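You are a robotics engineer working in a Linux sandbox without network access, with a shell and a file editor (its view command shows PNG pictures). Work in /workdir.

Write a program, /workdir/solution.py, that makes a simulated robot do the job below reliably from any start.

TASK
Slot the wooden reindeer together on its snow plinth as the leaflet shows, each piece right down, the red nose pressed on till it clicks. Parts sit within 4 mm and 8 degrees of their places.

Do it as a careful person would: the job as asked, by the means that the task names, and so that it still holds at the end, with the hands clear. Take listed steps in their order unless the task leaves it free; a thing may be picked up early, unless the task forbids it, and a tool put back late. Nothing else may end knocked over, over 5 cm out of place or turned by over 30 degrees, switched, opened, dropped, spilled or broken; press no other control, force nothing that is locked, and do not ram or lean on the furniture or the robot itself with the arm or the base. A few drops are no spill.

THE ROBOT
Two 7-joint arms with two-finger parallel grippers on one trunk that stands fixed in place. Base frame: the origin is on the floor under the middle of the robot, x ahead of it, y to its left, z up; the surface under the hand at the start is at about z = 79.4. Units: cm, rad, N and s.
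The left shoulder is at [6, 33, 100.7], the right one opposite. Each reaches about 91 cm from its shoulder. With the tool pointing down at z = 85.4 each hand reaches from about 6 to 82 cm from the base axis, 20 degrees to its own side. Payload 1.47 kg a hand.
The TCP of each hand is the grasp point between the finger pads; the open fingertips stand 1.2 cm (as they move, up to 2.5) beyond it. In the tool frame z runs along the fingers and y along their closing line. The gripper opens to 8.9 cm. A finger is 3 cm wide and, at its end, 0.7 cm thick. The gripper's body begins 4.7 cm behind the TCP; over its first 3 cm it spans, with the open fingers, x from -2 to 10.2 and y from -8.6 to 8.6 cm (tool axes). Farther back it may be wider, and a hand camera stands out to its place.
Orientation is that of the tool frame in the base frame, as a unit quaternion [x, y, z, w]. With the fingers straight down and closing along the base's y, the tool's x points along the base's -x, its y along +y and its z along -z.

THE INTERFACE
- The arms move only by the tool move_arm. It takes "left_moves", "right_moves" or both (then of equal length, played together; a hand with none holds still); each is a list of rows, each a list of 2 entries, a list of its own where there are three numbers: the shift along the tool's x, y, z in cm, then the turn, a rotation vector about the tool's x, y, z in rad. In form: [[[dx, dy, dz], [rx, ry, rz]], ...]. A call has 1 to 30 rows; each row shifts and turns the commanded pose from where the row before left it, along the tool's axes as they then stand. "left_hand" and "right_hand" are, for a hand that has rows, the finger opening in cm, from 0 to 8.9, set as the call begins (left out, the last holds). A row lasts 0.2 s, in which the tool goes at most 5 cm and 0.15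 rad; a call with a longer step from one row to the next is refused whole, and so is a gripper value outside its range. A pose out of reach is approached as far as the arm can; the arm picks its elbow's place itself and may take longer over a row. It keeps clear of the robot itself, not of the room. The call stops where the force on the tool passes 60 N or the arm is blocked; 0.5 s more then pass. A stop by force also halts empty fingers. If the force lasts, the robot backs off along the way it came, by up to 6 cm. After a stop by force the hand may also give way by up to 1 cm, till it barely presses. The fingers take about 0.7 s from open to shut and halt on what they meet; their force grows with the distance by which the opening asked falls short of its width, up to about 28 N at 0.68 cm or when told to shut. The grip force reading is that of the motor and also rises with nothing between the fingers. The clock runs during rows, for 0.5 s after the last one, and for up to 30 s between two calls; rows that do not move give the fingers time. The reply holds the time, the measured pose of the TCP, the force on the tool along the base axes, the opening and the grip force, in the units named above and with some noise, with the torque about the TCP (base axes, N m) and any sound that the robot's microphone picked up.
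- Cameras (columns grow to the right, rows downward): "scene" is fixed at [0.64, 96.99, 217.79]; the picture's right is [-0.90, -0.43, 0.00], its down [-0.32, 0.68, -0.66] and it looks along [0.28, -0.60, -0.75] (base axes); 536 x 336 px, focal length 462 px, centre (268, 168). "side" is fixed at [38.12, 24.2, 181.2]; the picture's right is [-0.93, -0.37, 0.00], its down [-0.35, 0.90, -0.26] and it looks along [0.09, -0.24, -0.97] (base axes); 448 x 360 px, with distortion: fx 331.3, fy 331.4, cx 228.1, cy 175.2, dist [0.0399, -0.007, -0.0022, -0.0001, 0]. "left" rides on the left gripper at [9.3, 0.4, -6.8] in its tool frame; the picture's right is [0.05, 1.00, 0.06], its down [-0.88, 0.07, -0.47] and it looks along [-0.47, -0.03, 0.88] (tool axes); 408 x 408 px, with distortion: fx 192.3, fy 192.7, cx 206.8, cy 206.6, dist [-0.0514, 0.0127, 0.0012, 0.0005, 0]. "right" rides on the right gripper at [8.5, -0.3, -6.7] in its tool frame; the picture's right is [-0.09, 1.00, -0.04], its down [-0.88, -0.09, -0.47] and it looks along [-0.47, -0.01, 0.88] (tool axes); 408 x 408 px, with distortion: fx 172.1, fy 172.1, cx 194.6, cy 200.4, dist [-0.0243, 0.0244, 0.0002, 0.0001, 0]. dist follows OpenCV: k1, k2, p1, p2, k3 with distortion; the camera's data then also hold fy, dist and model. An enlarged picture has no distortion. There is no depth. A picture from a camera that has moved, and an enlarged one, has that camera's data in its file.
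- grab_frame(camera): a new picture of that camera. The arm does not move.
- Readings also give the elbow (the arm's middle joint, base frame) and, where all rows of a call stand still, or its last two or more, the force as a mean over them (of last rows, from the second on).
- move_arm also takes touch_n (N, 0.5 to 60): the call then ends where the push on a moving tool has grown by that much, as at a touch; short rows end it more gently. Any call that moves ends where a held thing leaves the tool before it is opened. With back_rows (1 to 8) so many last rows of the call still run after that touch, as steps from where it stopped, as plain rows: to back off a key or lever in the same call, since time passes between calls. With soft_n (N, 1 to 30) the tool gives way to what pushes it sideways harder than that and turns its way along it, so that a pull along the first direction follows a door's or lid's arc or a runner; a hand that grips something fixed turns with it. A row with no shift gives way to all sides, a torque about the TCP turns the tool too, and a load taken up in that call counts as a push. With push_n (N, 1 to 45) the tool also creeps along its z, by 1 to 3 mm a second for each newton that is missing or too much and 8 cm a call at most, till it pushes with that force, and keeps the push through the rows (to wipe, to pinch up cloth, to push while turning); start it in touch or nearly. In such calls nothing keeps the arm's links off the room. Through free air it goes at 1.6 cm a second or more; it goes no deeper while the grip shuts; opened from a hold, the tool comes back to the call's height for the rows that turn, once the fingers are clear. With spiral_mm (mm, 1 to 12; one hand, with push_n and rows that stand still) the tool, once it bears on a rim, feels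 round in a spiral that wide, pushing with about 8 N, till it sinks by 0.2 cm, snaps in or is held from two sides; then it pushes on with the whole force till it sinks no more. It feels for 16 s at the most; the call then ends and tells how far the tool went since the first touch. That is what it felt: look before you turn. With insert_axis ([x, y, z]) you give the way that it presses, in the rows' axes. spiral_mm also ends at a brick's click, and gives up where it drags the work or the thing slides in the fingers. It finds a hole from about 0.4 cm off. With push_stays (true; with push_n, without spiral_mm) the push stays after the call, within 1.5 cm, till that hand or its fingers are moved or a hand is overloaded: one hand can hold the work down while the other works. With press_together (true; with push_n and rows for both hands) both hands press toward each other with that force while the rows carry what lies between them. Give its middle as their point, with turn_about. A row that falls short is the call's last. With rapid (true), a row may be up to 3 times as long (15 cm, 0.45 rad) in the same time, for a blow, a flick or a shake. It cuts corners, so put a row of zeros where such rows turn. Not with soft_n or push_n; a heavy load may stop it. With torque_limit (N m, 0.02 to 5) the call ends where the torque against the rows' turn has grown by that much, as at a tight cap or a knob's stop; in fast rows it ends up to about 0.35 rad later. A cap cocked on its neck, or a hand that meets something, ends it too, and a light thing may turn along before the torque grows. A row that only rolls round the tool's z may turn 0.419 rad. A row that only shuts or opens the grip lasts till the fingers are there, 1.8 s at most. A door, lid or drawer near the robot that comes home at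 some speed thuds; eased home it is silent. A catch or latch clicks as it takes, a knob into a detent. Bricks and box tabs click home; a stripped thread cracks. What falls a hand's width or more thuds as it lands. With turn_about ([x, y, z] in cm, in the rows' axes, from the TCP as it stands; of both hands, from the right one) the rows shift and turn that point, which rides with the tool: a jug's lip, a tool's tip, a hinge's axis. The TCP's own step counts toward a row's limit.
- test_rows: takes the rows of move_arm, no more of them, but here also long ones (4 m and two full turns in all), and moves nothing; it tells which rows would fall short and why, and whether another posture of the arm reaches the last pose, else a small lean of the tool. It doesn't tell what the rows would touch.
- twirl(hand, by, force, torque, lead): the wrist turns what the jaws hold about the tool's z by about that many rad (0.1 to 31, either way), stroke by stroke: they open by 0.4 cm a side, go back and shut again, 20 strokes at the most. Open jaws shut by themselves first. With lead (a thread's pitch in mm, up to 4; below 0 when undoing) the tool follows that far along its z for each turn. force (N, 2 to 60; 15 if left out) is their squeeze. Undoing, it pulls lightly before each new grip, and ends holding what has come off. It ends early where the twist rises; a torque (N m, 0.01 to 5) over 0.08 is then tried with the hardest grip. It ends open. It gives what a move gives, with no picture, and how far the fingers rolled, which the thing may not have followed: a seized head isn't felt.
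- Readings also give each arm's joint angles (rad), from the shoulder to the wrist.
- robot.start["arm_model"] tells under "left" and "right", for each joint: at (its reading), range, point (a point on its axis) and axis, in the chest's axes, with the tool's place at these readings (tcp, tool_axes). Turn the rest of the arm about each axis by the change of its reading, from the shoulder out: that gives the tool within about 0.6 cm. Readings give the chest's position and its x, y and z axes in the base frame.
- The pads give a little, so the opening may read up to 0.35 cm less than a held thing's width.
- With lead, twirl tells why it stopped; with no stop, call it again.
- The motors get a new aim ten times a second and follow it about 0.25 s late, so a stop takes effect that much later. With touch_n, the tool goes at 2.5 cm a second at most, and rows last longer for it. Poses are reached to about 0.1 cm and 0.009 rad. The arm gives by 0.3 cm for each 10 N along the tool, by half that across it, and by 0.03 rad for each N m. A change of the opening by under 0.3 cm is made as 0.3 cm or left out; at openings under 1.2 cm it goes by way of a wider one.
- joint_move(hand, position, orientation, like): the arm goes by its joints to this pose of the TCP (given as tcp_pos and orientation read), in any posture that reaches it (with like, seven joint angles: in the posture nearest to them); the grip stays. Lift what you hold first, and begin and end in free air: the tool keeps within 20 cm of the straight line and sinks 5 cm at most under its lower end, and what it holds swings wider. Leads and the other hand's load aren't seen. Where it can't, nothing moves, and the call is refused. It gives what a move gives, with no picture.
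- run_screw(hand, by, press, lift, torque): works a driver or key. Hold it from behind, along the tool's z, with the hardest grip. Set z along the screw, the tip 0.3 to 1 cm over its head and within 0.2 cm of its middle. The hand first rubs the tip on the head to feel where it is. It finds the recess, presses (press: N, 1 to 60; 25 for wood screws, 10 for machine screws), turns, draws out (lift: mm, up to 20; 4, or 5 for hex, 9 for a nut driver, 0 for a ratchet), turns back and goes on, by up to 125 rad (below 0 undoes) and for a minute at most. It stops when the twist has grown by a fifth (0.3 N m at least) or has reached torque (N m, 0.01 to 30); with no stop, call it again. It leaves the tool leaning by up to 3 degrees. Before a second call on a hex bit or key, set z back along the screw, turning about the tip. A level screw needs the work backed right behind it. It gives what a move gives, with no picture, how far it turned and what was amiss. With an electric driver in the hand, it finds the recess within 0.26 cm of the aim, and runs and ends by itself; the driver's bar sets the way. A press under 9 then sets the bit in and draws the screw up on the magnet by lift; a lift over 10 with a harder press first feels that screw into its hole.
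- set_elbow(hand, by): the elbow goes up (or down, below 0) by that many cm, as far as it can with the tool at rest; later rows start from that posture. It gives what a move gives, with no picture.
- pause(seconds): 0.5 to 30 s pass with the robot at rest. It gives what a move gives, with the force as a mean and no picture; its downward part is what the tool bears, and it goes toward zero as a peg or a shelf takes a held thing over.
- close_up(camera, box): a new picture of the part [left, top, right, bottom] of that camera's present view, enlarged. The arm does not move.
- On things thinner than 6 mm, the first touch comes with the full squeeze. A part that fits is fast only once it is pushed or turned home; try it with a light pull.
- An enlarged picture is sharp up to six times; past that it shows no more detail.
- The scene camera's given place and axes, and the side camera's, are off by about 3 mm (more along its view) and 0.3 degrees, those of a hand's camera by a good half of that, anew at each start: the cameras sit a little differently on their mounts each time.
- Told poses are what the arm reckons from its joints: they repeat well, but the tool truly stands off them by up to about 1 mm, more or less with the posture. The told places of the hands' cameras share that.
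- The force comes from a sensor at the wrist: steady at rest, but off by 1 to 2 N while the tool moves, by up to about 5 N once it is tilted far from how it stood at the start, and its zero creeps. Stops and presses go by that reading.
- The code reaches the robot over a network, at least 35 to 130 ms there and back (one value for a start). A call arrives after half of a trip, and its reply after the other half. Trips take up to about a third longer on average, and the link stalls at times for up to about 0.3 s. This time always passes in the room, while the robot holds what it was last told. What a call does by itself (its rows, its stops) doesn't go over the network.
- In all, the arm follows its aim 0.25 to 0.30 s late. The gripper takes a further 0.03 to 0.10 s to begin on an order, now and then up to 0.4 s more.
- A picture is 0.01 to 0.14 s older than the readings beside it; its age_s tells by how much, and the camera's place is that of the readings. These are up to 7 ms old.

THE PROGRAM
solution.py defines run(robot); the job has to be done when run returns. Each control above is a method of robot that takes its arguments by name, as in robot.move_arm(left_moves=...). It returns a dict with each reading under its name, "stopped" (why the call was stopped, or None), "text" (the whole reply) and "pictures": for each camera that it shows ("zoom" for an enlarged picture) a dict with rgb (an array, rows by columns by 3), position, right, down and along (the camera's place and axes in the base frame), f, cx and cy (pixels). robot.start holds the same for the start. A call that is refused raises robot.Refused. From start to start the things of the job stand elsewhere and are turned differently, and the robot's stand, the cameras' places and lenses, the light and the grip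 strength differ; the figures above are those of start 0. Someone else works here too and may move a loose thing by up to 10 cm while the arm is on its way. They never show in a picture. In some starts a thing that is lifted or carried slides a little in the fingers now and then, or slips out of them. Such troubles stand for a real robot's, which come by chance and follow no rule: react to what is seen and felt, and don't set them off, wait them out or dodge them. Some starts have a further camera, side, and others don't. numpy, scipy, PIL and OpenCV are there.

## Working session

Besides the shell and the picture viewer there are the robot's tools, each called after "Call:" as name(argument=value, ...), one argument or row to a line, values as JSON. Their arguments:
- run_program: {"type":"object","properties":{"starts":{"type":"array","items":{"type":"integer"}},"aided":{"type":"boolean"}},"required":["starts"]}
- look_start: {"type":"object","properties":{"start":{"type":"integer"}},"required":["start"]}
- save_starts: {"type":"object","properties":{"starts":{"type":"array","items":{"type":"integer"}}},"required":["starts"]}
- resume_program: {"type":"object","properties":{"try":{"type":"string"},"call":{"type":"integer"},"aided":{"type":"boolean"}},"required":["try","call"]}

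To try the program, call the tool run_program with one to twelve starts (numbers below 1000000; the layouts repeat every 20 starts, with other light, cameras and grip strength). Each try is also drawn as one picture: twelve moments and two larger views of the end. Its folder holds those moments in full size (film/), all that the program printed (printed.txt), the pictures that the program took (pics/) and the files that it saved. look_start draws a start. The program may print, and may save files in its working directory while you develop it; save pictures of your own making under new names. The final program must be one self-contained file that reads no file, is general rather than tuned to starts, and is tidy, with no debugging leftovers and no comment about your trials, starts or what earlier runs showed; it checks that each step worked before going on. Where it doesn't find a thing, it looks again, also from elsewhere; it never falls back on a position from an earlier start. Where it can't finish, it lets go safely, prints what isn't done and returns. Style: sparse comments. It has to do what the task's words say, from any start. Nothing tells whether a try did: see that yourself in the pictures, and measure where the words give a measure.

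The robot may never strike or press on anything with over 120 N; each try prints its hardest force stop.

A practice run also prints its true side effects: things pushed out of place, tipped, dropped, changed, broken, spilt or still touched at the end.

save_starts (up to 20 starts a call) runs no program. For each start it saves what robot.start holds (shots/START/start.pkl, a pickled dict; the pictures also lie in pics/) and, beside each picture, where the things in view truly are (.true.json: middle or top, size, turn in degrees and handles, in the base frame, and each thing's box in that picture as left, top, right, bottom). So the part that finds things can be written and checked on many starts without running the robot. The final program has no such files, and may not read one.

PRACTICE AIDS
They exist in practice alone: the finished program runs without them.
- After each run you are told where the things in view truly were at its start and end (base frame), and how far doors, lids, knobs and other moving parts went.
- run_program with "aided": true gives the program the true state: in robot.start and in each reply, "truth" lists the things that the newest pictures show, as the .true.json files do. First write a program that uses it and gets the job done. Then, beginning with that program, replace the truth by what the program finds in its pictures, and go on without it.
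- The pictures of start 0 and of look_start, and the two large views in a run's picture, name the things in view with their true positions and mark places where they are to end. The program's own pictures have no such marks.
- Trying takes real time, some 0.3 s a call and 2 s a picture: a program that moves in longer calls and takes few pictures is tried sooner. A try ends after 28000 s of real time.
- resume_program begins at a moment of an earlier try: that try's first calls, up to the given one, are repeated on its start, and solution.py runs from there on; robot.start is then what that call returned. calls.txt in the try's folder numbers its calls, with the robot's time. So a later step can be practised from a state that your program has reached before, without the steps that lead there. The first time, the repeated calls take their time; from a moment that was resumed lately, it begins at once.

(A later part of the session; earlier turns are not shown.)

Call:
run_program(
  starts=[300,301,302,303,304,305,306,307,308,309],
)

```text
start 300: the program ran to its end; ended at 648 s after 430 calls; force stops 0; side effects: none; picture: runs/050_start300/film.png
truly, at the start (base frame, cm): pair of legs middle [70.1, 26.9, 86.0], turned 29.0 degrees; pair of legs middle [68.8, 15.9, 86.0], turned 82.0 degrees; reindeer rib middle [58.4, 29.7, 83.1], turned -115.0 degrees; reindeer rib middle [58.9, 17.3, 83.1], turned 82.0 degrees; red saddle middle [49.9, 24.9, 83.4], turned 82.0 degrees; white tail middle [44.3, -18.8, 83.0], turned 92.0 degrees; pair of ears middle [40.6, -33.3, 82.0], turned 82.0 degrees; pair of antlers middle [51.4, -28.4, 85.0], turned 81.0 degrees; reindeer body middle [62.2, -30.3, 86.0], turned -98.0 degrees; red nose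 middle [43.0, -12.9, 81.1], turned -136.0 degrees; reindeer board middle [55.4, -3.5, 80.5], turned -98.0 degrees; snow plinth middle [60.3, -3.1, 81.1], turned -98.0 degrees; brass candle cup middle [61.3, -52.3, 81.8], turned -105.0 degrees
truly, at the end (base frame, cm): pair of legs middle [61.0, 2.3, 86.6], turned -8.0 degrees; pair of legs middle [59.5, -8.6, 86.6], turned 172.0 degrees; reindeer rib middle [60.6, -0.4, 91.7], turned 172.0 degrees; reindeer rib middle [59.9, -5.9, 91.7], turned 172.0 degrees; red saddle middle [60.2, -3.2, 92.0], turned 172.0 degrees; white tail middle [61.2, 4.3, 93.7], turned 172.0 degrees; pair of ears middle [59.2, -10.5, 99.3], turned 172.0 degrees; pair of antlers middle [58.9, -13.0, 102.1], turned -8.0 degrees; reindeer body middle [59.8, -6.2, 94.2], turned -98.0 degrees; red nose middle [58.3, -17.2, 99.6], turned -136.0 degrees; brass candle cup middle [61.3, -52.3, 81.8], turned -105.0 degrees
The reindeer is built.

start 301: the program ran to its end; ended at 659 s after 421 calls; force stops 0; side effects: none; picture: runs/050_start301/film.png
truly, at the start (base frame, cm): pair of legs middle [68.8, 27.4, 78.1], turned 6.0 degrees; pair of legs middle [65.3, 14.4, 78.1], turned 20.0 degrees; reindeer rib middle [57.5, 29.1, 75.3], turned 68.0 degrees; reindeer rib middle [56.3, 16.7, 75.3], turned 76.0 degrees; red saddle middle [48.8, 24.6, 75.6], turned 76.0 degrees; white tail middle [37.8, -14.8, 75.2], turned 76.0 degrees; pair of ears middle [36.3, -27.3, 74.3], turned 82.0 degrees; pair of antlers middle [46.8, -24.3, 77.1], turned 77.0 degrees; reindeer body middle [54.7, -27.5, 78.1], turned -104.0 degrees; red nose middle [41.3, -4.1, 73.5], turned -19.0 degrees; snow plinth middle [55.6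, -2.2, 73.5], turned -104.0 degrees; reindeer board middle [51.1, -2.1, 72.9], turned -104.0 degrees; reindeer leaflet middle [82.1, -14.4, 84.7], turned -121.0 degrees
truly, at the end (base frame, cm): pair of legs middle [56.8, 2.7, 78.7], turned -14.0 degrees; pair of legs middle [54.4, -7.2, 78.7], turned -14.0 degrees; reindeer rib middle [56.2, 0.2, 83.5], turned -14.0 degrees; reindeer rib middle [55.0, -4.7, 83.5], turned 166.0 degrees; red saddle middle [55.6, -2.3, 83.8], turned -14.0 degrees; white tail middle [57.2, 4.6, 85.4], turned -13.0 degrees; pair of ears middle [53.9, -9.0, 90.7], turned 166.0 degrees; pair of antlers middle [53.4, -11.2, 93.3], turned 166.0 degrees; reindeer body middle [54.9, -5.0, 85.9], turned -104.0 degrees; red nose middle [52.4, -15.0, 91.0], turned -18.0 degrees; brass candle cup middle [55.6, -53.5, 74.2], turned -157.0 degrees; brass candle cup middle [59.3, -61.8, 74.2], turned -91.0 degrees; beeswax candle middle [66.5, -59.6, 77.1], turned -157.0 degrees; brass candle cup middle [48.9, -70.4, 74.2], turned -131.0 degrees
The reindeer is built.

start 302: the program ran to its end; ended at 727 s after 457 calls; force stops 0; side effects: none; picture: runs/050_start302/film.png
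truly, at the start (base frame, cm): pair of legs middle [72.4, 18.8, 74.2], turned 69.0 degrees; pair of legs middle [68.0, 9.9, 74.2], turned 154.0 degrees; reindeer rib middle [62.4, 22.6, 71.5], turned 75.0 degrees; reindeer rib middle [59.7, 12.1, 71.5], turned 75.0 degrees; red saddle middle [54.1, 19.0, 71.8], turned 80.0 degrees; white tail middle [42.2, -17.1, 71.4], turned 75.0 degrees; pair of ears middle [36.3, -29.3, 70.5], turned 75.0 degrees; pair of antlers middle [50.4, -26.0, 73.2], turned 77.0 degrees; reindeer body middle [57.8, -29.0, 74.2], turned -105.0 degrees; red nose middle [40.9, -7.3, 69.7], turned -27.0 degrees; snow plinth middle [58.8, -5.5, 69.7], turned -105.0 degrees; reindeer board middle [54.6, -5.3, 69.1], turned -105.0 degrees; reindeer leaflet middle [82.5, -3.1, 80.5], turned -104.0 degrees; brass candle cup middle [57.5, -53.4, 70.3], turned -126.0 degrees; brass candle cup middle [64.3, -55.7, 70.3], turned -95.0 degrees; beeswax candle middle [69.7, -58.7, 72.9], turned -56.0 degrees
truly, at the end (base frame, cm): pair of legs middle [60.1, -1.1, 74.8], turned -15.0 degrees; pair of legs middle [57.7, -10.2, 74.8], turned 165.0 degrees; reindeer rib middle [59.5, -3.4, 79.4], turned 165.0 degrees; reindeer rib middle [58.3, -7.9, 79.4], turned 165.0 degrees; red saddle middle [58.9, -5.6, 79.7], turned -15.0 degrees; white tail middle [60.6, 0.7, 81.3], turned -15.0 degrees; pair of ears middle [57.3, -11.9, 86.4], turned -15.0 degrees; pair of antlers middle [56.8, -13.9, 89.0], turned 166.0 degrees; reindeer body middle [58.3, -8.2, 81.8], turned -105.0 degrees; red nose middle [55.9, -17.5, 86.7], turned -27.0 degrees; brass candle cup middle [57.5, -53.4, 70.3], turned -126.0 degrees; brass candle cup middle [53.4, -62.9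, 70.3], turned -75.0 degrees; brass candle cup middle [64.3, -55.7, 70.3], turned -95.0 degrees
Trying again: the saddle slipped out of the fingers.
The reindeer is built.

start 303: the program ran to its end; ended at 649 s after 426 calls; force stops 0; side effects: none; picture: runs/050_start303/film.png
truly, at the start (base frame, cm): pair of legs middle [64.3, 23.5, 78.8], turned 93.0 degrees; pair of legs middle [64.6, 15.8, 78.8], turned 157.0 degrees; reindeer rib middle [55.6, 26.7, 76.1], turned 95.0 degrees; reindeer rib middle [54.2, 17.4, 76.1], turned 89.0 degrees; red saddle middle [47.9, 21.8, 76.4], turned 83.0 degrees; white tail middle [42.0, -17.5, 76.0], turned 83.0 degrees; pair of ears middle [41.9, -29.8, 75.1], turned 77.0 degrees; pair of antlers middle [49.9, -26.1, 77.9], turned 83.0 degrees; reindeer body middle [59.7, -27.7, 78.8], turned -97.0 degrees; red nose middle [36.8, -12.6, 73.5], turned 140.0 degrees; reindeer board middle [53.2, -3.7, 73.7], turned -97.0 degrees; snow plinth middle [57.6, -3.3, 74.3], turned -97.0 degrees
truly, at the end (base frame, cm): pair of legs middle [58.4, 1.6, 79.4], turned 173.0 degrees; pair of legs middle [57.2, -8.2, 79.4], turned 173.0 degrees; reindeer rib middle [58.0, -0.9, 84.1], turned 173.0 degrees; reindeer rib middle [57.4, -5.7, 84.1], turned 173.0 degrees; red saddle middle [57.8, -3.3, 84.4], turned -6.0 degrees; white tail middle [58.6, 3.5, 85.9], turned 173.0 degrees; pair of ears middle [56.9, -9.9, 91.1], turned -7.0 degrees; pair of antlers middle [56.7, -12.1, 93.7], turned 173.0 degrees; reindeer body middle [57.4, -6.0, 86.5], turned -97.0 degrees; red nose middle [56.2, -16.0, 91.4], turned 50.0 degrees; brass candle cup middle [61.1, -59.2, 75.1], turned -83.0 degrees
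The reindeer is built.

start 304: the program ran to its end; ended at 730 s after 463 calls; force stops 0; side effects: none; picture: runs/050_start304/film.png
truly, at the start (base frame, cm): pair of legs middle [56.8, 28.6, 83.3], turned 136.0 degrees; pair of legs middle [55.8, 18.8, 83.3], turned 129.0 degrees; reindeer rib middle [45.7, 30.4, 80.5], turned 97.0 degrees; reindeer rib middle [44.9, 20.2, 80.5], turned 68.0 degrees; red saddle middle [38.4, 26.0, 80.8], turned 85.0 degrees; white tail middle [34.2, -13.3, 80.4], turned 85.0 degrees; pair of ears middle [33.1, -26.5, 79.4], turned 85.0 degrees; pair of antlers middle [42.5, -21.6, 82.3], turned 85.0 degrees; reindeer body middle [50.1, -23.6, 83.3], turned -93.0 degrees; red nose middle [37.7, -13.4, 78.6], turned -32.0 degrees; snow plinth middle [49.1, 1.5, 78.6], turned -95.0 degrees; reindeer board middle [44.8, 0.9, 78.0], turned -95.0 degrees; reindeer leaflet middle [76.7, -7.3, 89.7], turned -105.0 degrees
truly, at the end (base frame, cm): pair of legs middle [49.5, 6.3, 83.9], turned 175.0 degrees; pair of legs middle [48.7, -3.4, 83.9], turned 175.0 degrees; reindeer rib middle [48.9, -1.0, 88.8], turned 175.0 degrees; reindeer rib middle [49.3, 3.8, 88.8], turned 175.0 degrees; red saddle middle [49.1, 1.4, 89.1], turned 175.0 degrees; white tail middle [49.6, 8.2, 90.7], turned 175.0 degrees; pair of ears middle [48.5, -5.2, 96.1], turned 175.0 degrees; pair of antlers middle [48.4, -7.4, 98.8], turned -5.0 degrees; reindeer body middle [48.9, -1.3, 91.2], turned -95.0 degrees; red nose middle [48.1, -11.2, 96.4], turned 43.0 degrees; brass candle cup middle [57.5, -47.7, 79.4], turned -61.0 degrees; brass candle cup middle [57.1, -54.7, 79.4], turned -51.0 degrees; brass candle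 cup middle [66.2, -50.6, 79.4], turned -55.0 degrees; brass candle cup middle [61.3, -59.5, 79.4], turned -77.0 degrees; beeswax candle middle [66.6, -56.9, 82.0], turned -83.0 degrees
Trying again: the rib slipped out of the fingers.
The reindeer is built.

start 305: the program ran to its end; ended at 638 s after 428 calls; force stops 0; side effects: none; picture: runs/050_start305/film.png
truly, at the start (base frame, cm): pair of legs middle [54.5, 25.0, 88.5], turned -98.0 degrees; pair of legs middle [52.8, 12.6, 88.5], turned 132.0 degrees; reindeer rib middle [43.8, 26.8, 85.5], turned 81.0 degrees; reindeer rib middle [41.7, 15.9, 85.5], turned 81.0 degrees; red saddle middle [35.6, 22.0, 85.8], turned 81.0 degrees; white tail middle [28.7, -17.8, 85.4], turned 81.0 degrees; pair of ears middle [26.7, -31.1, 84.4], turned 81.0 degrees; pair of antlers middle [38.6, -25.3, 87.4], turned 98.0 degrees; reindeer body middle [46.5, -28.6, 88.4], turned -99.0 degrees; red nose middle [25.3, -12.8, 83.5], turned -179.0 degrees; snow plinth middle [44.9, -3.7, 83.5], turned -99.0 degrees; reindeer board middle [40.4, -4.0, 82.8], turned -99.0 degrees; reindeer leaflet middle [69.4, -4.4, 95.3], turned -90.0 degrees
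truly, at the end (base frame, cm): pair of legs middle [45.9, 1.2, 89.1], turned 171.0 degrees; pair of legs middle [44.4, -8.7, 89.1], turned 171.0 degrees; reindeer rib middle [45.4, -1.3, 94.3], turned 172.0 degrees; reindeer rib middle [44.7, -6.2, 94.3], turned 172.0 degrees; red saddle middle [45.1, -3.8, 94.6], turned -8.0 degrees; white tail middle [46.1, 3.1, 96.2], turned 171.0 degrees; pair of ears middle [44.1, -10.5, 101.9], turned 171.0 degrees; pair of antlers middle [43.8, -12.7, 104.8], turned 171.0 degrees; reindeer body middle [44.7, -6.5, 96.8], turned -98.0 degrees; red nose middle [43.2, -16.6, 102.3], turned -175.0 degrees; brass candle cup middle [50.4, -60.4, 84.2], turned -140.0 degrees; brass candle cup middle [56.7, -59.8, 84.2], turned -128.0 degrees; reindeer board middle [40.5, -4.0, 82.8], turned -99.0 degrees; snow plinth middle [45.1, -3.7, 83.5], turned -99.0 degrees; beeswax candle middle [64.1, -58.5, 86.9], turned -99.0 degrees
The reindeer is built.

start 306: the program ran to its end; ended at 1065 s after 501 calls; force stops 0; side effects: none; picture: runs/050_start306/film.png
truly, at the start (base frame, cm): pair of legs middle [71.6, 18.0, 71.6], turned -17.0 degrees; pair of legs middle [66.9, 10.4, 71.6], turned 175.0 degrees; reindeer rib middle [65.3, 23.7, 68.8], turned 55.0 degrees; reindeer rib middle [59.0, 14.8, 68.8], turned 55.0 degrees; red saddle middle [55.1, 24.2, 69.1], turned 55.0 degrees; white tail middle [30.3, -7.0, 68.7], turned 62.0 degrees; pair of ears middle [26.7, -17.1, 67.7], turned 66.0 degrees; pair of antlers middle [35.2, -17.6, 70.6], turned 55.0 degrees; reindeer body middle [44.4, -24.0, 71.5], turned -124.0 degrees; red nose middle [31.2, -1.4, 66.9], turned 3.0 degrees; reindeer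 leaflet middle [65.4, -20.4, 77.6], turned -124.0 degrees; beeswax candle middle [44.0, -50.5, 70.2], turned -172.0 degrees; snow plinth middle [52.0, -1.5, 66.9], turned -125.0 degrees; reindeer board middle [48.1, 0.1, 66.3], turned -125.0 degrees; brass candle cup middle [37.1, -49.7, 67.7], turned -179.0 degrees; beeswax candle middle [49.6, -59.1, 70.2], turned -141.0 degrees
truly, at the end (base frame, cm): pair of legs middle [50.1, -4.3, 72.1], turned -33.0 degrees; pair of legs middle [44.9, -12.2, 72.1], turned 147.0 degrees; reindeer rib middle [71.7, 32.4, 65.5], turned 115.0 degrees; reindeer rib middle [55.3, 9.2, 69.5], turned 71.0 degrees; red saddle middle [59.9, 33.1, 67.8], turned -117.0 degrees; white tail middle [21.2, -6.7, 65.5], turned -133.0 degrees; pair of ears middle [18.4, -23.5, 66.4], turned 97.0 degrees; pair of antlers middle [31.8, -24.2, 70.6], turned 57.0 degrees; reindeer body middle [46.0, -10.5, 79.3], turned -123.0 degrees; red nose middle [23.7, -43.8, 66.2], turned -101.0 degrees; beeswax candle middle [44.0, -50.5, 70.2], turned -172.0 degrees; brass candle cup middle [37.1, -49.8, 67.7], turned -179.0 degrees; brass candle cup middle [38.2, -56.2, 67.7], turned -128.0 degrees; beeswax candle middle [44.4, -60.3, 70.2], turned -95.0 degrees; beeswax candle middle [49.6, -59.1, 70.2], turned -141.0 degrees; brass candle cup middle [22.9, -57.5, 67.7], turned -105.0 degrees
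Trying again: the nose is not in its place.
Trying again: the nose has been moved.
Trying again: the nose slipped out of the fingers.
Trying again: the right hand did not get to where it was needed.
Trying again: the right hand did not get to where it was needed.
Trying again: the left hand did not get to where it was needed.
Trying again: the right hand did not get to where it was needed.
Not done: nose, front rib, hind rib, saddle, tail, ears, antlers (the left hand did not get to where it was needed).

start 307: the program ran to its end; ended at 623 s after 421 calls; force stops 0; side effects: none; picture: runs/050_start307/film.png
truly, at the start (base frame, cm): pair of legs middle [62.1, 24.4, 74.0], turned -154.0 degrees; pair of legs middle [60.5, 14.5, 74.0], turned 1.0 degrees; reindeer rib middle [53.7, 27.4, 71.2], turned 80.0 degrees; reindeer rib middle [51.6, 16.1, 71.2], turned 80.0 degrees; red saddle middle [41.9, 24.3, 71.4], turned 65.0 degrees; white tail middle [37.2, -13.6, 71.1], turned 100.0 degrees; pair of ears middle [30.9, -29.6, 70.1], turned 92.0 degrees; pair of antlers middle [43.1, -25.0, 73.0], turned 80.0 degrees; reindeer body middle [50.5, -26.4, 74.0], turned -102.0 degrees; red nose middle [34.9, -10.7, 69.2], turned -165.0 degrees; reindeer leaflet middle [78.0, -3.4, 80.2], turned -101.0 degrees; snow plinth middle [52.1, -2.4, 69.2], turned -100.0 degrees; reindeer board middle [47.7, -2.5, 68.6], turned -100.0 degrees; beeswax candle middle [72.8, -56.0, 72.8], turned -83.0 degrees
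truly, at the end (base frame, cm): pair of legs middle [53.1, 2.4, 74.6], turned 169.0 degrees; pair of legs middle [51.4, -7.3, 74.6], turned -11.0 degrees; reindeer rib middle [52.7, 0.0, 79.5], turned 170.0 degrees; reindeer rib middle [51.8, -4.9, 79.5], turned -10.0 degrees; red saddle middle [52.2, -2.5, 79.8], turned -10.0 degrees; white tail middle [53.5, 4.3, 81.4], turned 170.0 degrees; pair of ears middle [51.1, -9.1, 86.9], turned 170.0 degrees; pair of antlers middle [50.7, -11.3, 89.6], turned -10.0 degrees; reindeer body middle [51.8, -5.2, 82.0], turned -100.0 degrees; red nose middle [50.0, -15.1, 87.2], turned 164.0 degrees; brass candle cup middle [49.2, -55.0, 69.8], turned -87.0 degrees; brass candle cup middle [54.9, -61.2, 69.8], turned -122.0 degrees; brass candle cup middle [60.4, -57.2, 69.8], turned -127.0 degrees; reindeer board middle [47.7, -2.6, 68.6], turned -100.0 degrees
The reindeer is built.

start 308: the program ran to its end; ended at 619 s after 424 calls; force stops 0; side effects: none; picture: runs/050_start308/film.png
truly, at the start (base frame, cm): pair of legs middle [67.0, 29.2, 90.4], turned -158.0 degrees; pair of legs middle [66.4, 15.2, 90.4], turned -36.0 degrees; reindeer rib middle [54.3, 27.9, 87.4], turned 95.0 degrees; reindeer rib middle [56.8, 15.2, 87.4], turned 90.0 degrees; red saddle middle [47.2, 21.4, 87.7], turned 90.0 degrees; white tail middle [45.9, -21.1, 87.3], turned 90.0 degrees; pair of ears middle [43.9, -37.0, 86.2], turned 90.0 degrees; pair of antlers middle [55.4, -29.3, 89.3], turned 90.0 degrees; reindeer body middle [66.0, -29.8, 90.4], turned -90.0 degrees; red nose middle [43.0, -7.0, 85.3], turned 129.0 degrees; reindeer board middle [56.1, -5.0, 84.7], turned -90.0 degrees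; snow plinth middle [60.7, -4.0, 85.3], turned -90.0 degrees
truly, at the end (base frame, cm): pair of legs middle [60.9, 1.2, 91.0], turned 179.0 degrees; pair of legs middle [60.8, -9.3, 91.0], turned 0.0 degrees; reindeer rib middle [60.8, -1.4, 96.4], turned 179.0 degrees; reindeer rib middle [60.8, -6.7, 96.4], turned 180.0 degrees; red saddle middle [60.8, -4.1, 96.7], turned -1.0 degrees; white tail middle [60.9, 3.2, 98.4], turned 179.0 degrees; pair of ears middle [60.8, -11.2, 104.2], turned -1.0 degrees; pair of antlers middle [60.7, -13.6, 107.1], turned -1.0 degrees; reindeer body middle [60.8, -7.0, 99.0], turned -91.0 degrees; red nose middle [60.7, -17.7, 104.6], turned 127.0 degrees
The reindeer is built.

start 309: the program ran to its end; ended at 620 s after 431 calls; force stops 0; side effects: none; picture: runs/050_start309/film.png
truly, at the start (base frame, cm): pair of legs middle [61.2, 32.5, 85.7], turned 105.0 degrees; pair of legs middle [65.3, 23.5, 85.7], turned -15.0 degrees; reindeer rib middle [51.3, 30.8, 82.7], turned 95.0 degrees; reindeer rib middle [56.4, 19.3, 82.7], turned 104.0 degrees; red saddle middle [46.7, 22.7, 83.0], turned 103.0 degrees; white tail middle [54.6, -20.4, 82.6], turned 104.0 degrees; pair of ears middle [59.4, -33.3, 81.6], turned 110.0 degrees; pair of antlers middle [66.4, -26.3, 84.6], turned 102.0 degrees; reindeer body middle [77.3, -24.0, 85.7], turned -76.0 degrees; red nose middle [53.3, -14.5, 80.7], turned -75.0 degrees; reindeer board middle [60.9, -1.4, 80.0], turned -76.0 degrees; snow plinth middle [65.3, 0.7, 80.7], turned -76.0 degrees
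truly, at the end (base frame, cm): pair of legs middle [64.1, 6.1, 86.3], turned -166.0 degrees; pair of legs middle [66.7, -4.6, 86.3], turned 14.0 degrees; reindeer rib middle [64.8, 3.4, 91.6], turned 14.0 degrees; reindeer rib middle [66.1, -2.0, 91.6], turned -166.0 degrees; red saddle middle [65.4, 0.7, 91.9], turned -166.0 degrees; white tail middle [63.6, 8.2, 93.6], turned 14.0 degrees; pair of ears middle [67.2, -6.6, 99.3], turned -166.0 degrees; pair of antlers middle [67.8, -9.0, 102.2], turned -166.0 degrees; reindeer body middle [66.1, -2.3, 94.1], turned -76.0 degrees; red nose middle [68.8, -13.2, 99.6], turned 14.0 degrees
The reindeer is built.
```

```bash
cd /workdir; ls runs/050_start306 runs/050_start306/film; cat runs/050_start306/printed.txt; wc -l src/*; grep -n "" runs/050_start306/calls.txt | sed -n 1,5p
```

```text
runs/050_start306:
calls.txt
film
film.png
pics
printed.txt
solution.py

runs/050_start306/film:
00_0s.png
01_43s.png
02_70s.png
03_117s.png
04_164s.png
05_208s.png
06_303s.png
07_380s.png
08_547s.png
09_830s.png
10_944s.png
11_1065s.png
Trying again: the nose is not in its place.
Trying again: the nose has been moved.
Trying again: the nose slipped out of the fingers.
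Trying again: the right hand did not get to where it was needed.
Trying again: the right hand did not get to where it was needed.
Trying again: the left hand did not get to where it was needed.
Trying again: the right hand did not get to where it was needed.
Not done: nose, front rib, hind rib, saddle, tail, ears, antlers (the left hand did not get to where it was needed).
   100 src/a_head.py
   192 src/b_arm.py
    44 src/c_pic.py
    33 src/d_shapes.py
   257 src/e_model.py
    45 src/f_plinth.py
   177 src/g_fit.py
   190 src/h_search.py
   111 src/k_grasp.py
   283 src/m_bench.py
   201 src/n_scout.py
   330 src/o_hand.py
   340 src/p_build.py
  2303 total
1:1 2.0 s joint_move
2:2 6.7 s joint_move
3:3 6.8 s test_rows
4:4 9.5 s move_arm
5:5 9.5 s close_up
```

View /workdir/runs/050_start306/film.png

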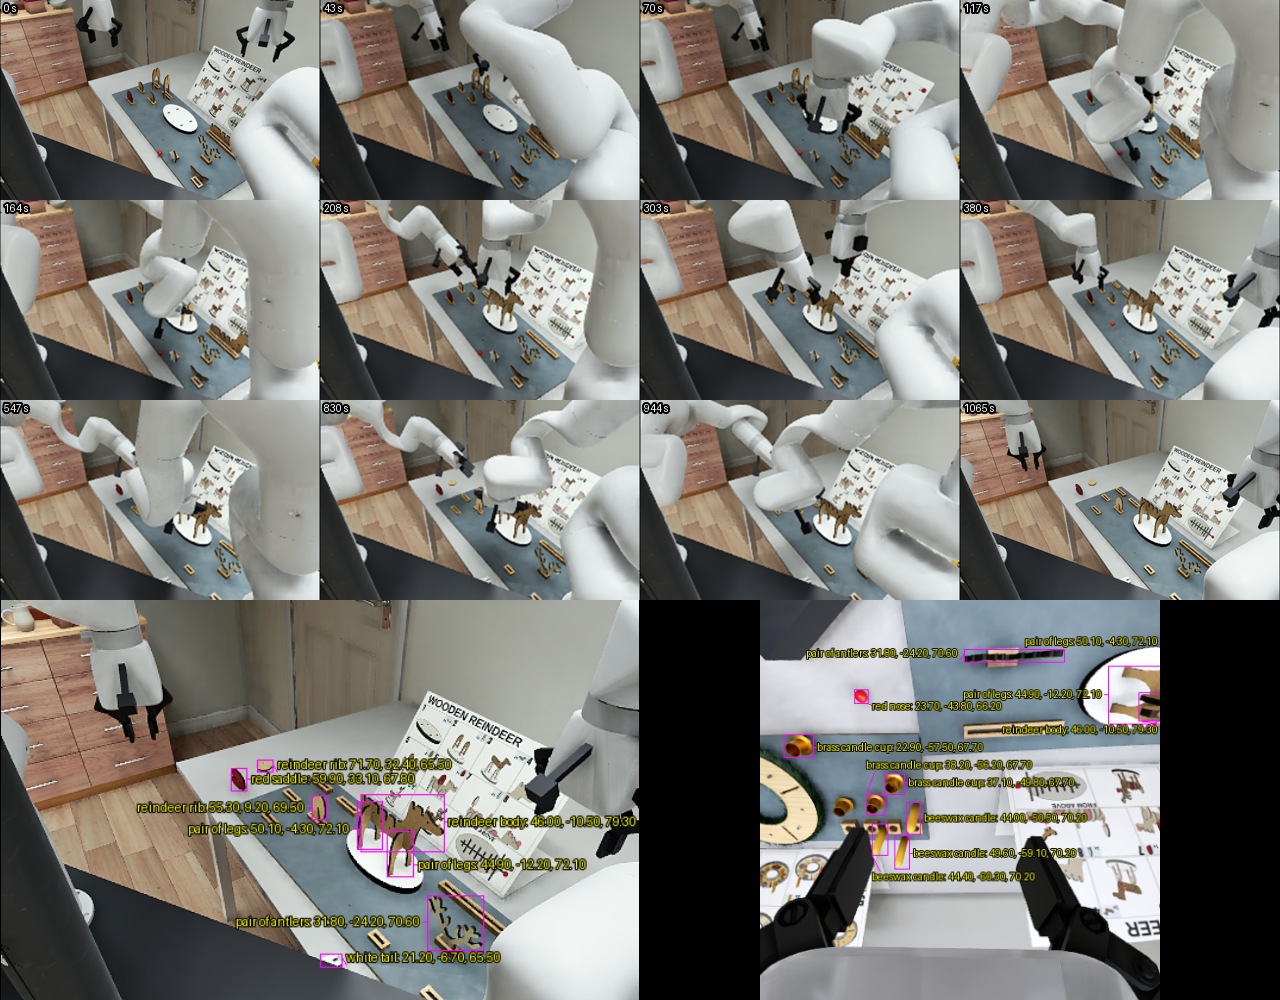

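```bash
cd /workdir; awk '$2>230 && $2<560' runs/050_start306/calls.txt | tr '\n' ';' | sed 's/ s / /g'; ls runs/050_start306/pics | grep png | wc -l; cat sheet.py
```

```text
147 230.7 move_arm;148 230.8 close_up;149 233.2 move_arm;150 234.6 move_arm;151 236.0 move_arm;152 236.1 grab_frame;153 238.6 move_arm;154 238.6 test_rows;155 240.8 move_arm;156 242.2 move_arm;157 242.3 test_rows;158 244.2 move_arm;159 244.2 close_up;160 244.3 close_up;161 253.2 move_arm;162 259.2 joint_move;163 260.6 move_arm;164 260.7 close_up;165 260.8 close_up;166 270.0 move_arm;167 276.4 joint_move;168 277.8 move_arm;169 277.9 close_up;170 278.0 close_up;171 287.1 move_arm;172 293.3 joint_move;173 294.7 move_arm;174 294.8 close_up;175 294.8 close_up;176 302.6 test_rows;177 305.9 move_arm;178 306.0 test_rows;179 308.4 move_arm;180 310.8 move_arm;181 314.4 move_arm;182 315.8 move_arm;183 317.8 move_arm;184 319.3 move_arm;185 320.3 move_arm;186 323.7 joint_move;187 324.7 move_arm;188 326.5 move_arm;189 331.7 joint_move;190 333.2 move_arm;191 334.4 move_arm;192 336.5 joint_move;193 337.9 move_arm;194 339.3 move_arm;195 339.4 close_up;196 339.4 close_up;197 339.8 close_up;198 339.8 close_up;199 340.1 close_up;200 340.2 close_up;201 341.7 move_arm;202 343.2 move_arm;203 349.1 joint_move;204 350.6 move_arm;205 350.6 close_up;206 350.7 test_rows;207 352.7 move_arm;208 352.7 close_up;209 353.8 move_arm;210 360.9 joint_move;211 362.3 move_arm;212 362.3 close_up;213 363.9 move_arm;214 370.4 joint_move;215 372.2 move_arm;216 372.3 close_up;217 372.4 test_rows;218 374.6 move_arm;219 374.7 test_rows;220 376.1 move_arm;221 377.7 move_arm;222 377.8 close_up;223 377.9 test_rows;224 380.1 move_arm;225 380.1 close_up;226 380.6 test_rows;227 382.5 move_arm;228 384.1 move_arm;229 387.4 move_arm;230 392.2 move_arm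;231 394.2 move_arm;232 395.6 move_arm;233 395.7 test_rows;234 397.9 move_arm;235 398.0 close_up;236 398.1 test_rows;237 399.6 move_arm;238 401.2 move_arm;239 401.3 close_up;240 401.4 test_rows;241 403.6 move_arm;242 403.7 close_up;243 406.4 move_arm;244 411.4 joint_move;245 412.8 move_arm;246 412.9 test_rows;247 415.1 move_arm;248 416.9 move_arm;249 417.0 close_up;250 418.4 move_arm;251 419.9 move_arm;252 424.7 joint_move;253 426.5 move_arm;254 426.8 test_rows;255 428.7 move_arm;256 430.1 move_arm;257 430.2 close_up;258 430.2 close_up;259 430.6 close_up;260 430.6 close_up;261 430.9 close_up;262 431.0 close_up;263 432.5 move_arm;264 433.9 move_arm;265 439.8 joint_move;266 441.2 move_arm;267 441.3 close_up;268 441.4 test_rows;269 443.3 move_arm;270 443.4 close_up;271 444.4 move_arm;272 451.5 joint_move;273 452.9 move_arm;274 452.9 close_up;275 454.8 move_arm;276 461.5 joint_move;277 463.3 move_arm;278 463.3 close_up;279 463.4 test_rows;280 465.2 move_arm;281 465.3 close_up;282 465.4 test_rows;283 467.6 move_arm;284 467.7 close_up;285 468.0 test_rows;286 470.2 move_arm;287 471.9 move_arm;288 475.1 move_arm;289 479.1 move_arm;290 481.1 move_arm;291 482.4 move_arm;292 482.4 test_rows;293 485.1 move_arm;294 485.1 close_up;295 485.2 test_rows;296 487.0 move_arm;297 487.1 close_up;298 487.2 test_rows;299 489.4 move_arm;300 489.4 close_up;301 491.4 move_arm;302 497.1 joint_move;303 499.0 move_arm;304 500.6 move_arm;305 500.7 close_up;306 503.1 move_arm;307 504.3 move_arm;308 505.8 move_arm;309 507.2 move_arm;310 507.3 test_rows;311 509.8 move_arm;312 511.2 move_arm;313 511.3 test_rows;314 512.3 move_arm;315 514.2 move_arm;316 517.4 move_arm;317 518.8 move_arm;318 520.8 move_arm;319 522.3 move_arm;320 522.4 test_rows;321 526.2 move_arm;322 526.4 test_rows;323 527.8 move_arm;324 527.9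 close_up;325 528.0 close_up;326 530.4 close_up;327 530.4 close_up;328 547.1 close_up;329 547.2 close_up;144
import os,sys
from PIL import Image,ImageDraw
run=sys.argv[1];t0,t1=float(sys.argv[2]),float(sys.argv[3]);W=int(sys.argv[4]) if len(sys.argv)>4 else 270
calls=[l.split() for l in open(f'runs/{run}/calls.txt')]
pc=[c for c in calls if c[3] in('close_up','grab_frame')]
names=sorted((f for f in os.listdir(f'runs/{run}/pics') if f.endswith('png') and not f.startswith('000')),key=lambda f:int(f.split('_')[0]))
sel=[(c,n) for c,n in zip(pc,names) if t0<=float(c[1])<=t1]
C=1620//W
im=Image.new('RGB',(W*min(C,len(sel)),W*((len(sel)+C-1)//C)))
for i,(c,n) in enumerate(sel):
    a=Image.open(f'runs/{run}/pics/{n}').convert('RGB').resize((W,W));d=ImageDraw.Draw(a);d.rectangle((0,0,110,12),fill='black');d.text((2,1),f'{c[0]} {c[1]}s {n[:-4]}',fill='yellow');im.paste(a,(W*(i%C),W*(i//C)))
im.save('v/a.png')
```

```bash
cd /workdir; cat src/p_build.py
```

```text
# ---------------------------------------------------------------- building

class Builder(Handler):
    def supports(self, step):
        kind = 'legs' if step.kind == 'body' else 'body'
        return [self.plinth] if step.kind == 'legs' else [part for part in self.built if part.kind == kind]

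    def seat(self, step):
        """Where a step's part belongs, going by the latest sight of what bears it."""
        supports = self.supports(step)
        if step.kind != 'body':
            return pose(supports[0].at([step.x, 0, step.z]), supports[0].T[:3, :3] @ rot(UP * np.pi / 2))
        front, back = (legs.at([0, 0, step.z + 3]) for legs in supports)
        ahead = unit((front - back) * [1, 1, 0])
        up = sum(legs.T[:3, 2] for legs in supports)
        up = unit(up - ahead * (up @ ahead))
        return pose((front + back) / 2 - up * 3 * self.stretch[1], pointing(up, ahead))

    def seats(self, step, grasp):
        """The ways round in which a part fits. On the snout the fingers have to close across the body."""
        turn = np.arctan2(-grasp.hand[1, 1], grasp.hand[0, 1]) if step.kind == 'nose' else 0.0
        seat = self.seat(step)
        return [seat @ pose(R=rot(UP * (turn + more))) for more in (0.0, np.pi)[:1 + (step.kind != 'body')]]

    def misfit(self, step, part):
        """How far a part is from its seat: sideways, upward, and the angle."""
        seat = self.seat(step)
        x, y, z = apply(inverse(seat), part.at(UP * step.entry / 2)) - UP * step.entry / 2 * self.stretch[1]
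        if step.kind == 'nose':
            return np.hypot(x, y), z, 0.0
        return np.hypot(x, y), z, min(apart(T, part.T)[1] for T in self.seats(step, None))

    def sits(self, step, part):
        aside, up, angle = self.misfit(step, part)
        note('SEATED', step.name, aside, up, np.degrees(angle))  #D
        return aside < 0.3 and up < 0.22 and angle < 0.11

    def joint(self, step):
        """Points round the place where a step's part meets its support."""
        long = 7.5 if step.kind == 'body' else 3.2
        corners = np.meshgrid([-long, long], [-2, 2], [step.entry - 2, step.entry + 5])
        return apply(self.seat(step), np.stack(corners, -1).reshape(-1, 3))

    def fit_supports(self, step, pictures):
        """Follows the reindeer, which slides easily, and then the pieces that bear this step's part."""
        supports, whole = self.supports(step), [self.plinth, *self.built]
        self.set_plinth(self.plinth.T)
        olds = [s.T for s in supports]  #D
        cameras = [place_knob(pictures[0], 0.05), place_knob(pictures[1], 0.08)]
        fit(pictures, supports, self.things(), [pose_knob(whole, [0.3, 0.3, 0, 0, 0, 0.02])] + cameras,
            (0.6, 0.4, 0.25))
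        spread = [0.1, 0.1, 0, 0, 0, 0.01] if step.kind == 'legs' else [0.1, 0.1, 0.08, 0.012, 0.004, 0.006]
        traces = fit(pictures, supports, self.things(), [pose_knob([s], spread) for s in supports] + cameras,
                     (0.25, 0.12, 0.07))
        note('  support', shot('support', pictures, supports), [(t.count, round(float(agreement([t])), 2)) for t in traces], [six(o, s.T) for o, s in zip(olds, supports)], pictures[1].offset)  #D
        return agreement(traces) > 0.6

    def measure(self, arm, step, part):
        """Fits a part and its support to both hands' pictures. Tells for each whether the pictures agree."""
        points = np.vstack([self.joint(step), part.T[:3, 3] + 2 * spiral(6)])
        pictures = [hand.look(points, 1.5) for hand in (arm, arm.other)]
        support = self.fit_supports(step, pictures)
        if arm in self.held:
            return support, self.fit_load(arm, pictures)
        scope = [1.2, 1.2, 1.2, 0, 0, 0] if part.kind == 'nose' else [0.7, 0.7, 2.4, 0.16, 0.2, 0.16]
        return support, self.fit_piece(part, pictures, pose(part.middle, part.T[:3, :3]), scope)

    def observe(self, arm, step, part):
        """Measures, looking again from elsewhere while the pictures leave doubt."""
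        if not arm.other.watching:
            self.watch(arm.other, self.joint(step), [arm.q])
        for sides in ((0.35, 0.6), (1.2, 1.0), (0.0, 0.8), None):
            support, piece = self.measure(arm, step, part)
            if support and piece:
                return
            if sides:
                self.watch(arm.other, self.joint(step), [arm.q], sides + (0.8, 0.5))
                if not support:
                    self.refind_plinth([hand.look() for hand in self.arms])
        raise Trouble('the %s and its place were not both seen' % step.name)

    def aim(self, step, plan, height, nudge=(0, 0)):
        """The pose of the held part at this height over its seat."""
        seat = self.seats(step, self.held[plan.arm][1])[plan.goal]
        return seat @ pose([0, nudge[0], height * self.stretch[1]], rot(UP * nudge[1]))

    def line_up(self, step, part, plan, nudge):
        """Brings the part just over its seat by sight."""
        arm = plan.arm

        def hand(above):
            return self.aim(step, plan, step.entry + above, nudge) @ self.held[arm][1].hand

        for _ in range(4):
            self.observe(arm, step, part)
            distance, angle = apart(arm.T, hand(0.7))
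            if distance < 0.25 and angle < 0.03:
                break
            if distance > 4.5 or angle > 0.25:
                self.reach(arm, arm.chain.eased(hand(2.0), 0.06))
            else:
                self.go(arm, hand(0.7), step=1.0, turn=0.06, rest=2)
        if apart(arm.T, hand(0.7))[1] > 0.008:
            self.go(arm, hand(0.55), step=0.15, touch_n=2.5)

    def lower(self, step, part, plan, nudge):
        """Lowers the part by feel, aiming afresh before each narrow place. Tells whether it went in."""
        def sink(height, force, aside=nudge):
            # the wrist turns only in coarse steps, so the foot of the part is aimed by shifting alone
            way = self.aim(step, plan, height, aside)[:3, 3] - part.T[:3, 3]
            self.go(plan.arm, shifted(plan.arm.T, way), step=0.25 if force > 3 else 0.15, touch_n=force)
            return self.misfit(step, part)[1] / self.stretch[1]

        stops = [(step.entry + 0.35, 2.5), (step.entry + 0.15, 2.5)]
        if step.mesh < step.entry:
            stops += [(step.mesh + 0.4, 4), (step.mesh + 0.2, 4)]
        for height, force in stops + [(0.2, 2.0) if step.kind == 'nose' else (-0.4, 4)]:
            up = sink(height, force)
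            if up > height + 0.45:
                break
        if step.kind != 'nose' and 0.2 < up < step.mesh - 0.1:
            sink(-0.4, 9, (0, 0))
            # under that push it may have given way in the fingers
            self.observe(plan.arm, step, part)
        note('down', np.array(self.misfit(step, part)), six(self.aim(step, plan, 0), part.T))  #D
        aside, up, angle = self.misfit(step, part)
        return up < step.mesh - 0.42 and aside < 0.6 and angle < 0.25

    def insert(self, step, part, plan):
        arm = plan.arm
        self.check_plinth(arm.other)
        self.reach(arm, arm.chain.eased(self.aim(step, plan, step.entry + 3.5) @ self.held[arm][1].hand, 0.09))
        for nudge in NUDGES:
            self.line_up(step, part, plan, nudge)
            if self.lower(step, part, plan, nudge):
                return
            self.go(arm, shifted(arm.T, UP * (step.entry + 1.2 - self.misfit(step, part)[1])), step=0.6, rest=2)
        raise Trouble('the %s did not go in' % step.name)

    def fingertips_on(self, point, arms, others=()):
        """An arm and a pose that set shut fingertips on a point of the reindeer from above."""
        points = self.obstacles()
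        points = points[points[:, 2] > point[2] + 0.3]

        def terms(arm, T, cost):
            yield cost + 0.3 * (arm is not arms[0]) + 0.1 * apart(arm.T, T)[1]
            yield 2 * self.effort(arm, T, 6.0, 0.0) if room(T, 0.0, UP, points) > 0.1 else np.inf
            yield np.inf if others and self.gap(arm, arm.chain.posture(T)[0], others) < 0 else 0.0

        candidates = []
        for arm, turn, tilt in product(arms, np.arange(4) * np.pi / 2, (0.0, 0.1, 0.2, 0.4)):
            for lean in (0.0, -0.3, 0.3):
                R = self.plinth.T[:3, :3] @ rot([tilt, lean, 0]) @ pointing(-UP, heading(turn))
                T = pose(point - fingertip(0) * R[:, 2], R)
                candidates.append(((arm, T), terms(arm, T, 2 * tilt + 6 * abs(lean) + 0.5 * abs(np.cos(turn)))))
        best = first(cheapest(candidates))
        if best is None:
            raise Trouble('no hand can press there')
        return best

    @property
    def rump(self):
        return self.supports(STEPS[-1])[0].at([-LEG_X, 0, BACK_HIGH])

    def press(self, step, part, arm):
        """Pushes a piece right down with shut fingertips."""
        up, bodies = self.misfit(step, part)[1], self.supports(STEPS[-1])
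        # legs that already bear the body are pressed through its back
        T = bodies[0].T @ pose([step.x / 2 * self.stretch[0], 0, 0]) if step.kind == 'legs' and bodies else part.T
        points = apply(inverse(T), np.vstack([thing.cloud() for thing in {part, *self.built}]))
        top = points[np.linalg.norm(points[:, :2], axis=1) < 1.2, 2].max()
        arm, T = self.fingertips_on(apply(T, UP * top), [arm, arm.other])
        self.reach(arm, shifted(T, 2 * UP), 0.0)
        arm.move(shifted(T, -UP * (up + 0.7)), step=0.2, touch_n=18)
        arm.move(shifted(arm.T, 5 * UP), step=1.5)
        part.T = shifted(part.T, -UP * up / 2)
        self.watch(arm.other, self.joint(step), [arm.q])
        return arm

    def click_nose(self, part, clicks):
        """Presses the nose home while the other hand holds the rump down against the leverage."""
        presser, helper = self.right, self.left
        presser.busy = helper.busy = False
        top = self.fingertips_on(part.middle + UP * NOSE_RADIUS * self.stretch[1], [presser])[1]
        rump = self.fingertips_on(self.rump, [helper], [presser.chain.posture(top)[0]])[1]
        self.reach(presser, shifted(top, 2 * UP), 0.0)
        presser.busy = True
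        self.reach(helper, shifted(rump, 2 * UP), 0.0)
        helper.move(shifted(rump, -0.4 * UP), step=0.2, touch_n=2.5)
        rump = helper.T
        helper.push(rump, 12, push_stays=True)
        presser.move(shifted(top, -0.4 * UP), step=0.2, touch_n=3)
        top = presser.T
        for force in (6, 10, 14, 18, 22, 26, 30, 34, 38, 42, 45, 45):
            if self.clicks > clicks:
                break
            helper.push(rump, max(12, force), push_stays=True)
            presser.push(top, force)
            note('nose', force, presser.force, helper.force, presser.T[:3, 3] - top[:3, 3], helper.T[:3, 3] - rump[:3, 3])  #D
        for arm in (presser, helper):
            arm.move(shifted(arm.T, 5 * UP), step=0.4)
        self.watch(helper, self.joint(STEPS[3]), [presser.q])
        return self.clicks > clicks

    @property
    def clicks(self):
        return self.left.clicks + self.right.clicks

    def take(self, step, part, plan):
        """Sets the other hand to watch the seat, out of the way, and takes the part."""
        arm, grasp = plan.arm, plan.grasp
        pick, put = (T @ grasp.hand for T in (part.T, self.seats(step, grasp)[plan.goal]))
        route = [arm.chain.posture(arm.chain.eased(T, CANT))[0] for T in (pick, put)]
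        route += arm.chain.postures(raised(pick, put[2, 3] + 8), shifted(put, 8 * UP), 4)
        self.watch(arm.other, self.joint(step), route)
        self.pick(part, plan)

    def fetch(self, step):
        """Gets a part for this step into a hand, in a grasp that suits its seat."""
        if all(part.T is None for part in self.loose if part.kind == step.kind) or self.disturbed:
            self.search(step.kind)
        parts = [part for part in self.loose if part.kind == step.kind and part.T is not None]
        # one that has fallen onto the plinth is in the way of its twin
        parts = [part for part in parts if self.floor(part.cloud()).max() > self.level] or parts
        planners = []
        for part in sorted(parts, key=lambda part: np.linalg.norm(part.middle - self.plinth.middle)):
            if step.kind == 'nose':
                self.stand_nose(part, part in self.tried)
            self.settle(part)
            planners.append(Planner(self, part, lambda grasp: self.seats(step, grasp)))
        for planner in planners:
            plan = planner.direct()
            if plan is not None:
                self.take(step, planner.part, plan)
                return planner.part, plan
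        for planner in planners if step.kind != 'nose' else ():
            passing = planner.passing()
            if passing is not None:
                self.pass_over(planner.part, *passing)
                return planner.part, passing[1]
        self.clear(parts[0])
        raise Trouble('no grasp suits the %s' % step.name)

    def attempt(self, step):
        part, plan = self.fetch(step)
        arm, clicks = plan.arm, self.clicks
        arm.busy = True
        self.tried.add(part)
        try:
            self.insert(step, part, plan)
            self.release(arm)
        except Lost:
            if np.linalg.norm((self.last_seen[step.kind].middle - self.seat(step)[:3, 3])[:2]) > 5:
                raise
            # it may have fallen into its seat
            part.T = self.seat(step)
            arm.move(shifted(arm.T, 5 * UP), rest=2)
            self.watch(arm.other, self.joint(step), [arm.q])
        try:
            self.observe(arm, step, part)
        except Trouble:
            raise self.lost(part, 'is not in its place') from None
        if step.kind == 'nose':
            if self.misfit(step, part)[0] > 0.35 or not any(self.click_nose(part, clicks) for _ in range(2)):
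                raise Trouble('the nose did not click')
            arm = self.right
            self.built[part] = inverse(self.plinth.T) @ self.seat(step)
            self.observe(arm, step, part)
        self.press_home(step, part, arm)

    def press_home(self, step, part, arm):
        """Presses a measured part until it is seen to sit right, and counts it as built."""
        for presses in range(3):
            if self.sits(step, part):
                self.built[part] = inverse(self.plinth.T) @ part.T
                return
            if presses < 2 and step.kind != 'nose' and self.misfit(step, part)[0] < 0.6:
                arm.busy = False
                arm = self.press(step, part, arm)
                self.observe(arm, step, part)
        raise Trouble('the %s does not sit right' % step.name)

    def review(self, count):
        """Looks over the first steps again and presses down what has risen."""
        points = np.vstack([part.outline() for part in self.built])
        for arm in self.arms:
            self.watch(arm, points)
        for step, part in list(zip(STEPS, self.built))[:count]:
            if all(self.measure(self.right, step, part)) and not self.sits(step, part):
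                self.watch(self.left, self.joint(step), [self.right.q], (0.35, 0.6, 0.8))
                self.observe(self.right, step, part)
                self.press_home(step, part, self.right)
                for arm in self.arms:
                    self.watch(arm, points)

    def free_hands(self):
        for arm in self.arms:
            arm.busy = False
        while self.caught:
            self.held.update([self.caught.popitem()])
        for arm in list(self.held):
            with suppress(Trouble):
                self.put_down(arm)

    def build(self, step):
        self.left.failures = self.right.failures = 0
        for tries in range(TRIES):
            try:
                if tries and self.supports(STEPS[-1]):
                    self.review(3)
                if len(self.built) == STEPS.index(step):
                    self.attempt(step)
                return
            except Trouble as trouble:
                note('TROUBLE', trouble)  #D
                if tries == TRIES - 1 or isinstance(trouble, Gone):
                    raise
                print('Trying again: %s.' % trouble)
            finally:
                self.free_hands()


def run(robot):
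    builder = Builder(robot)
    try:
        builder.survey()
        for step in STEPS:
            builder.build(step)
        builder.review(len(STEPS))
        print('The reindeer is built.')
    except Trouble as trouble:
        undone = [step.name for step in STEPS[len(builder.built):]] or ['the last check']
        print('Not done: %s (%s).' % (', '.join(undone), trouble))
    if builder.board.T is not None:
        builder.free_hands()
        for arm in builder.arms:
            with suppress(Trouble):
                builder.park(arm)
```

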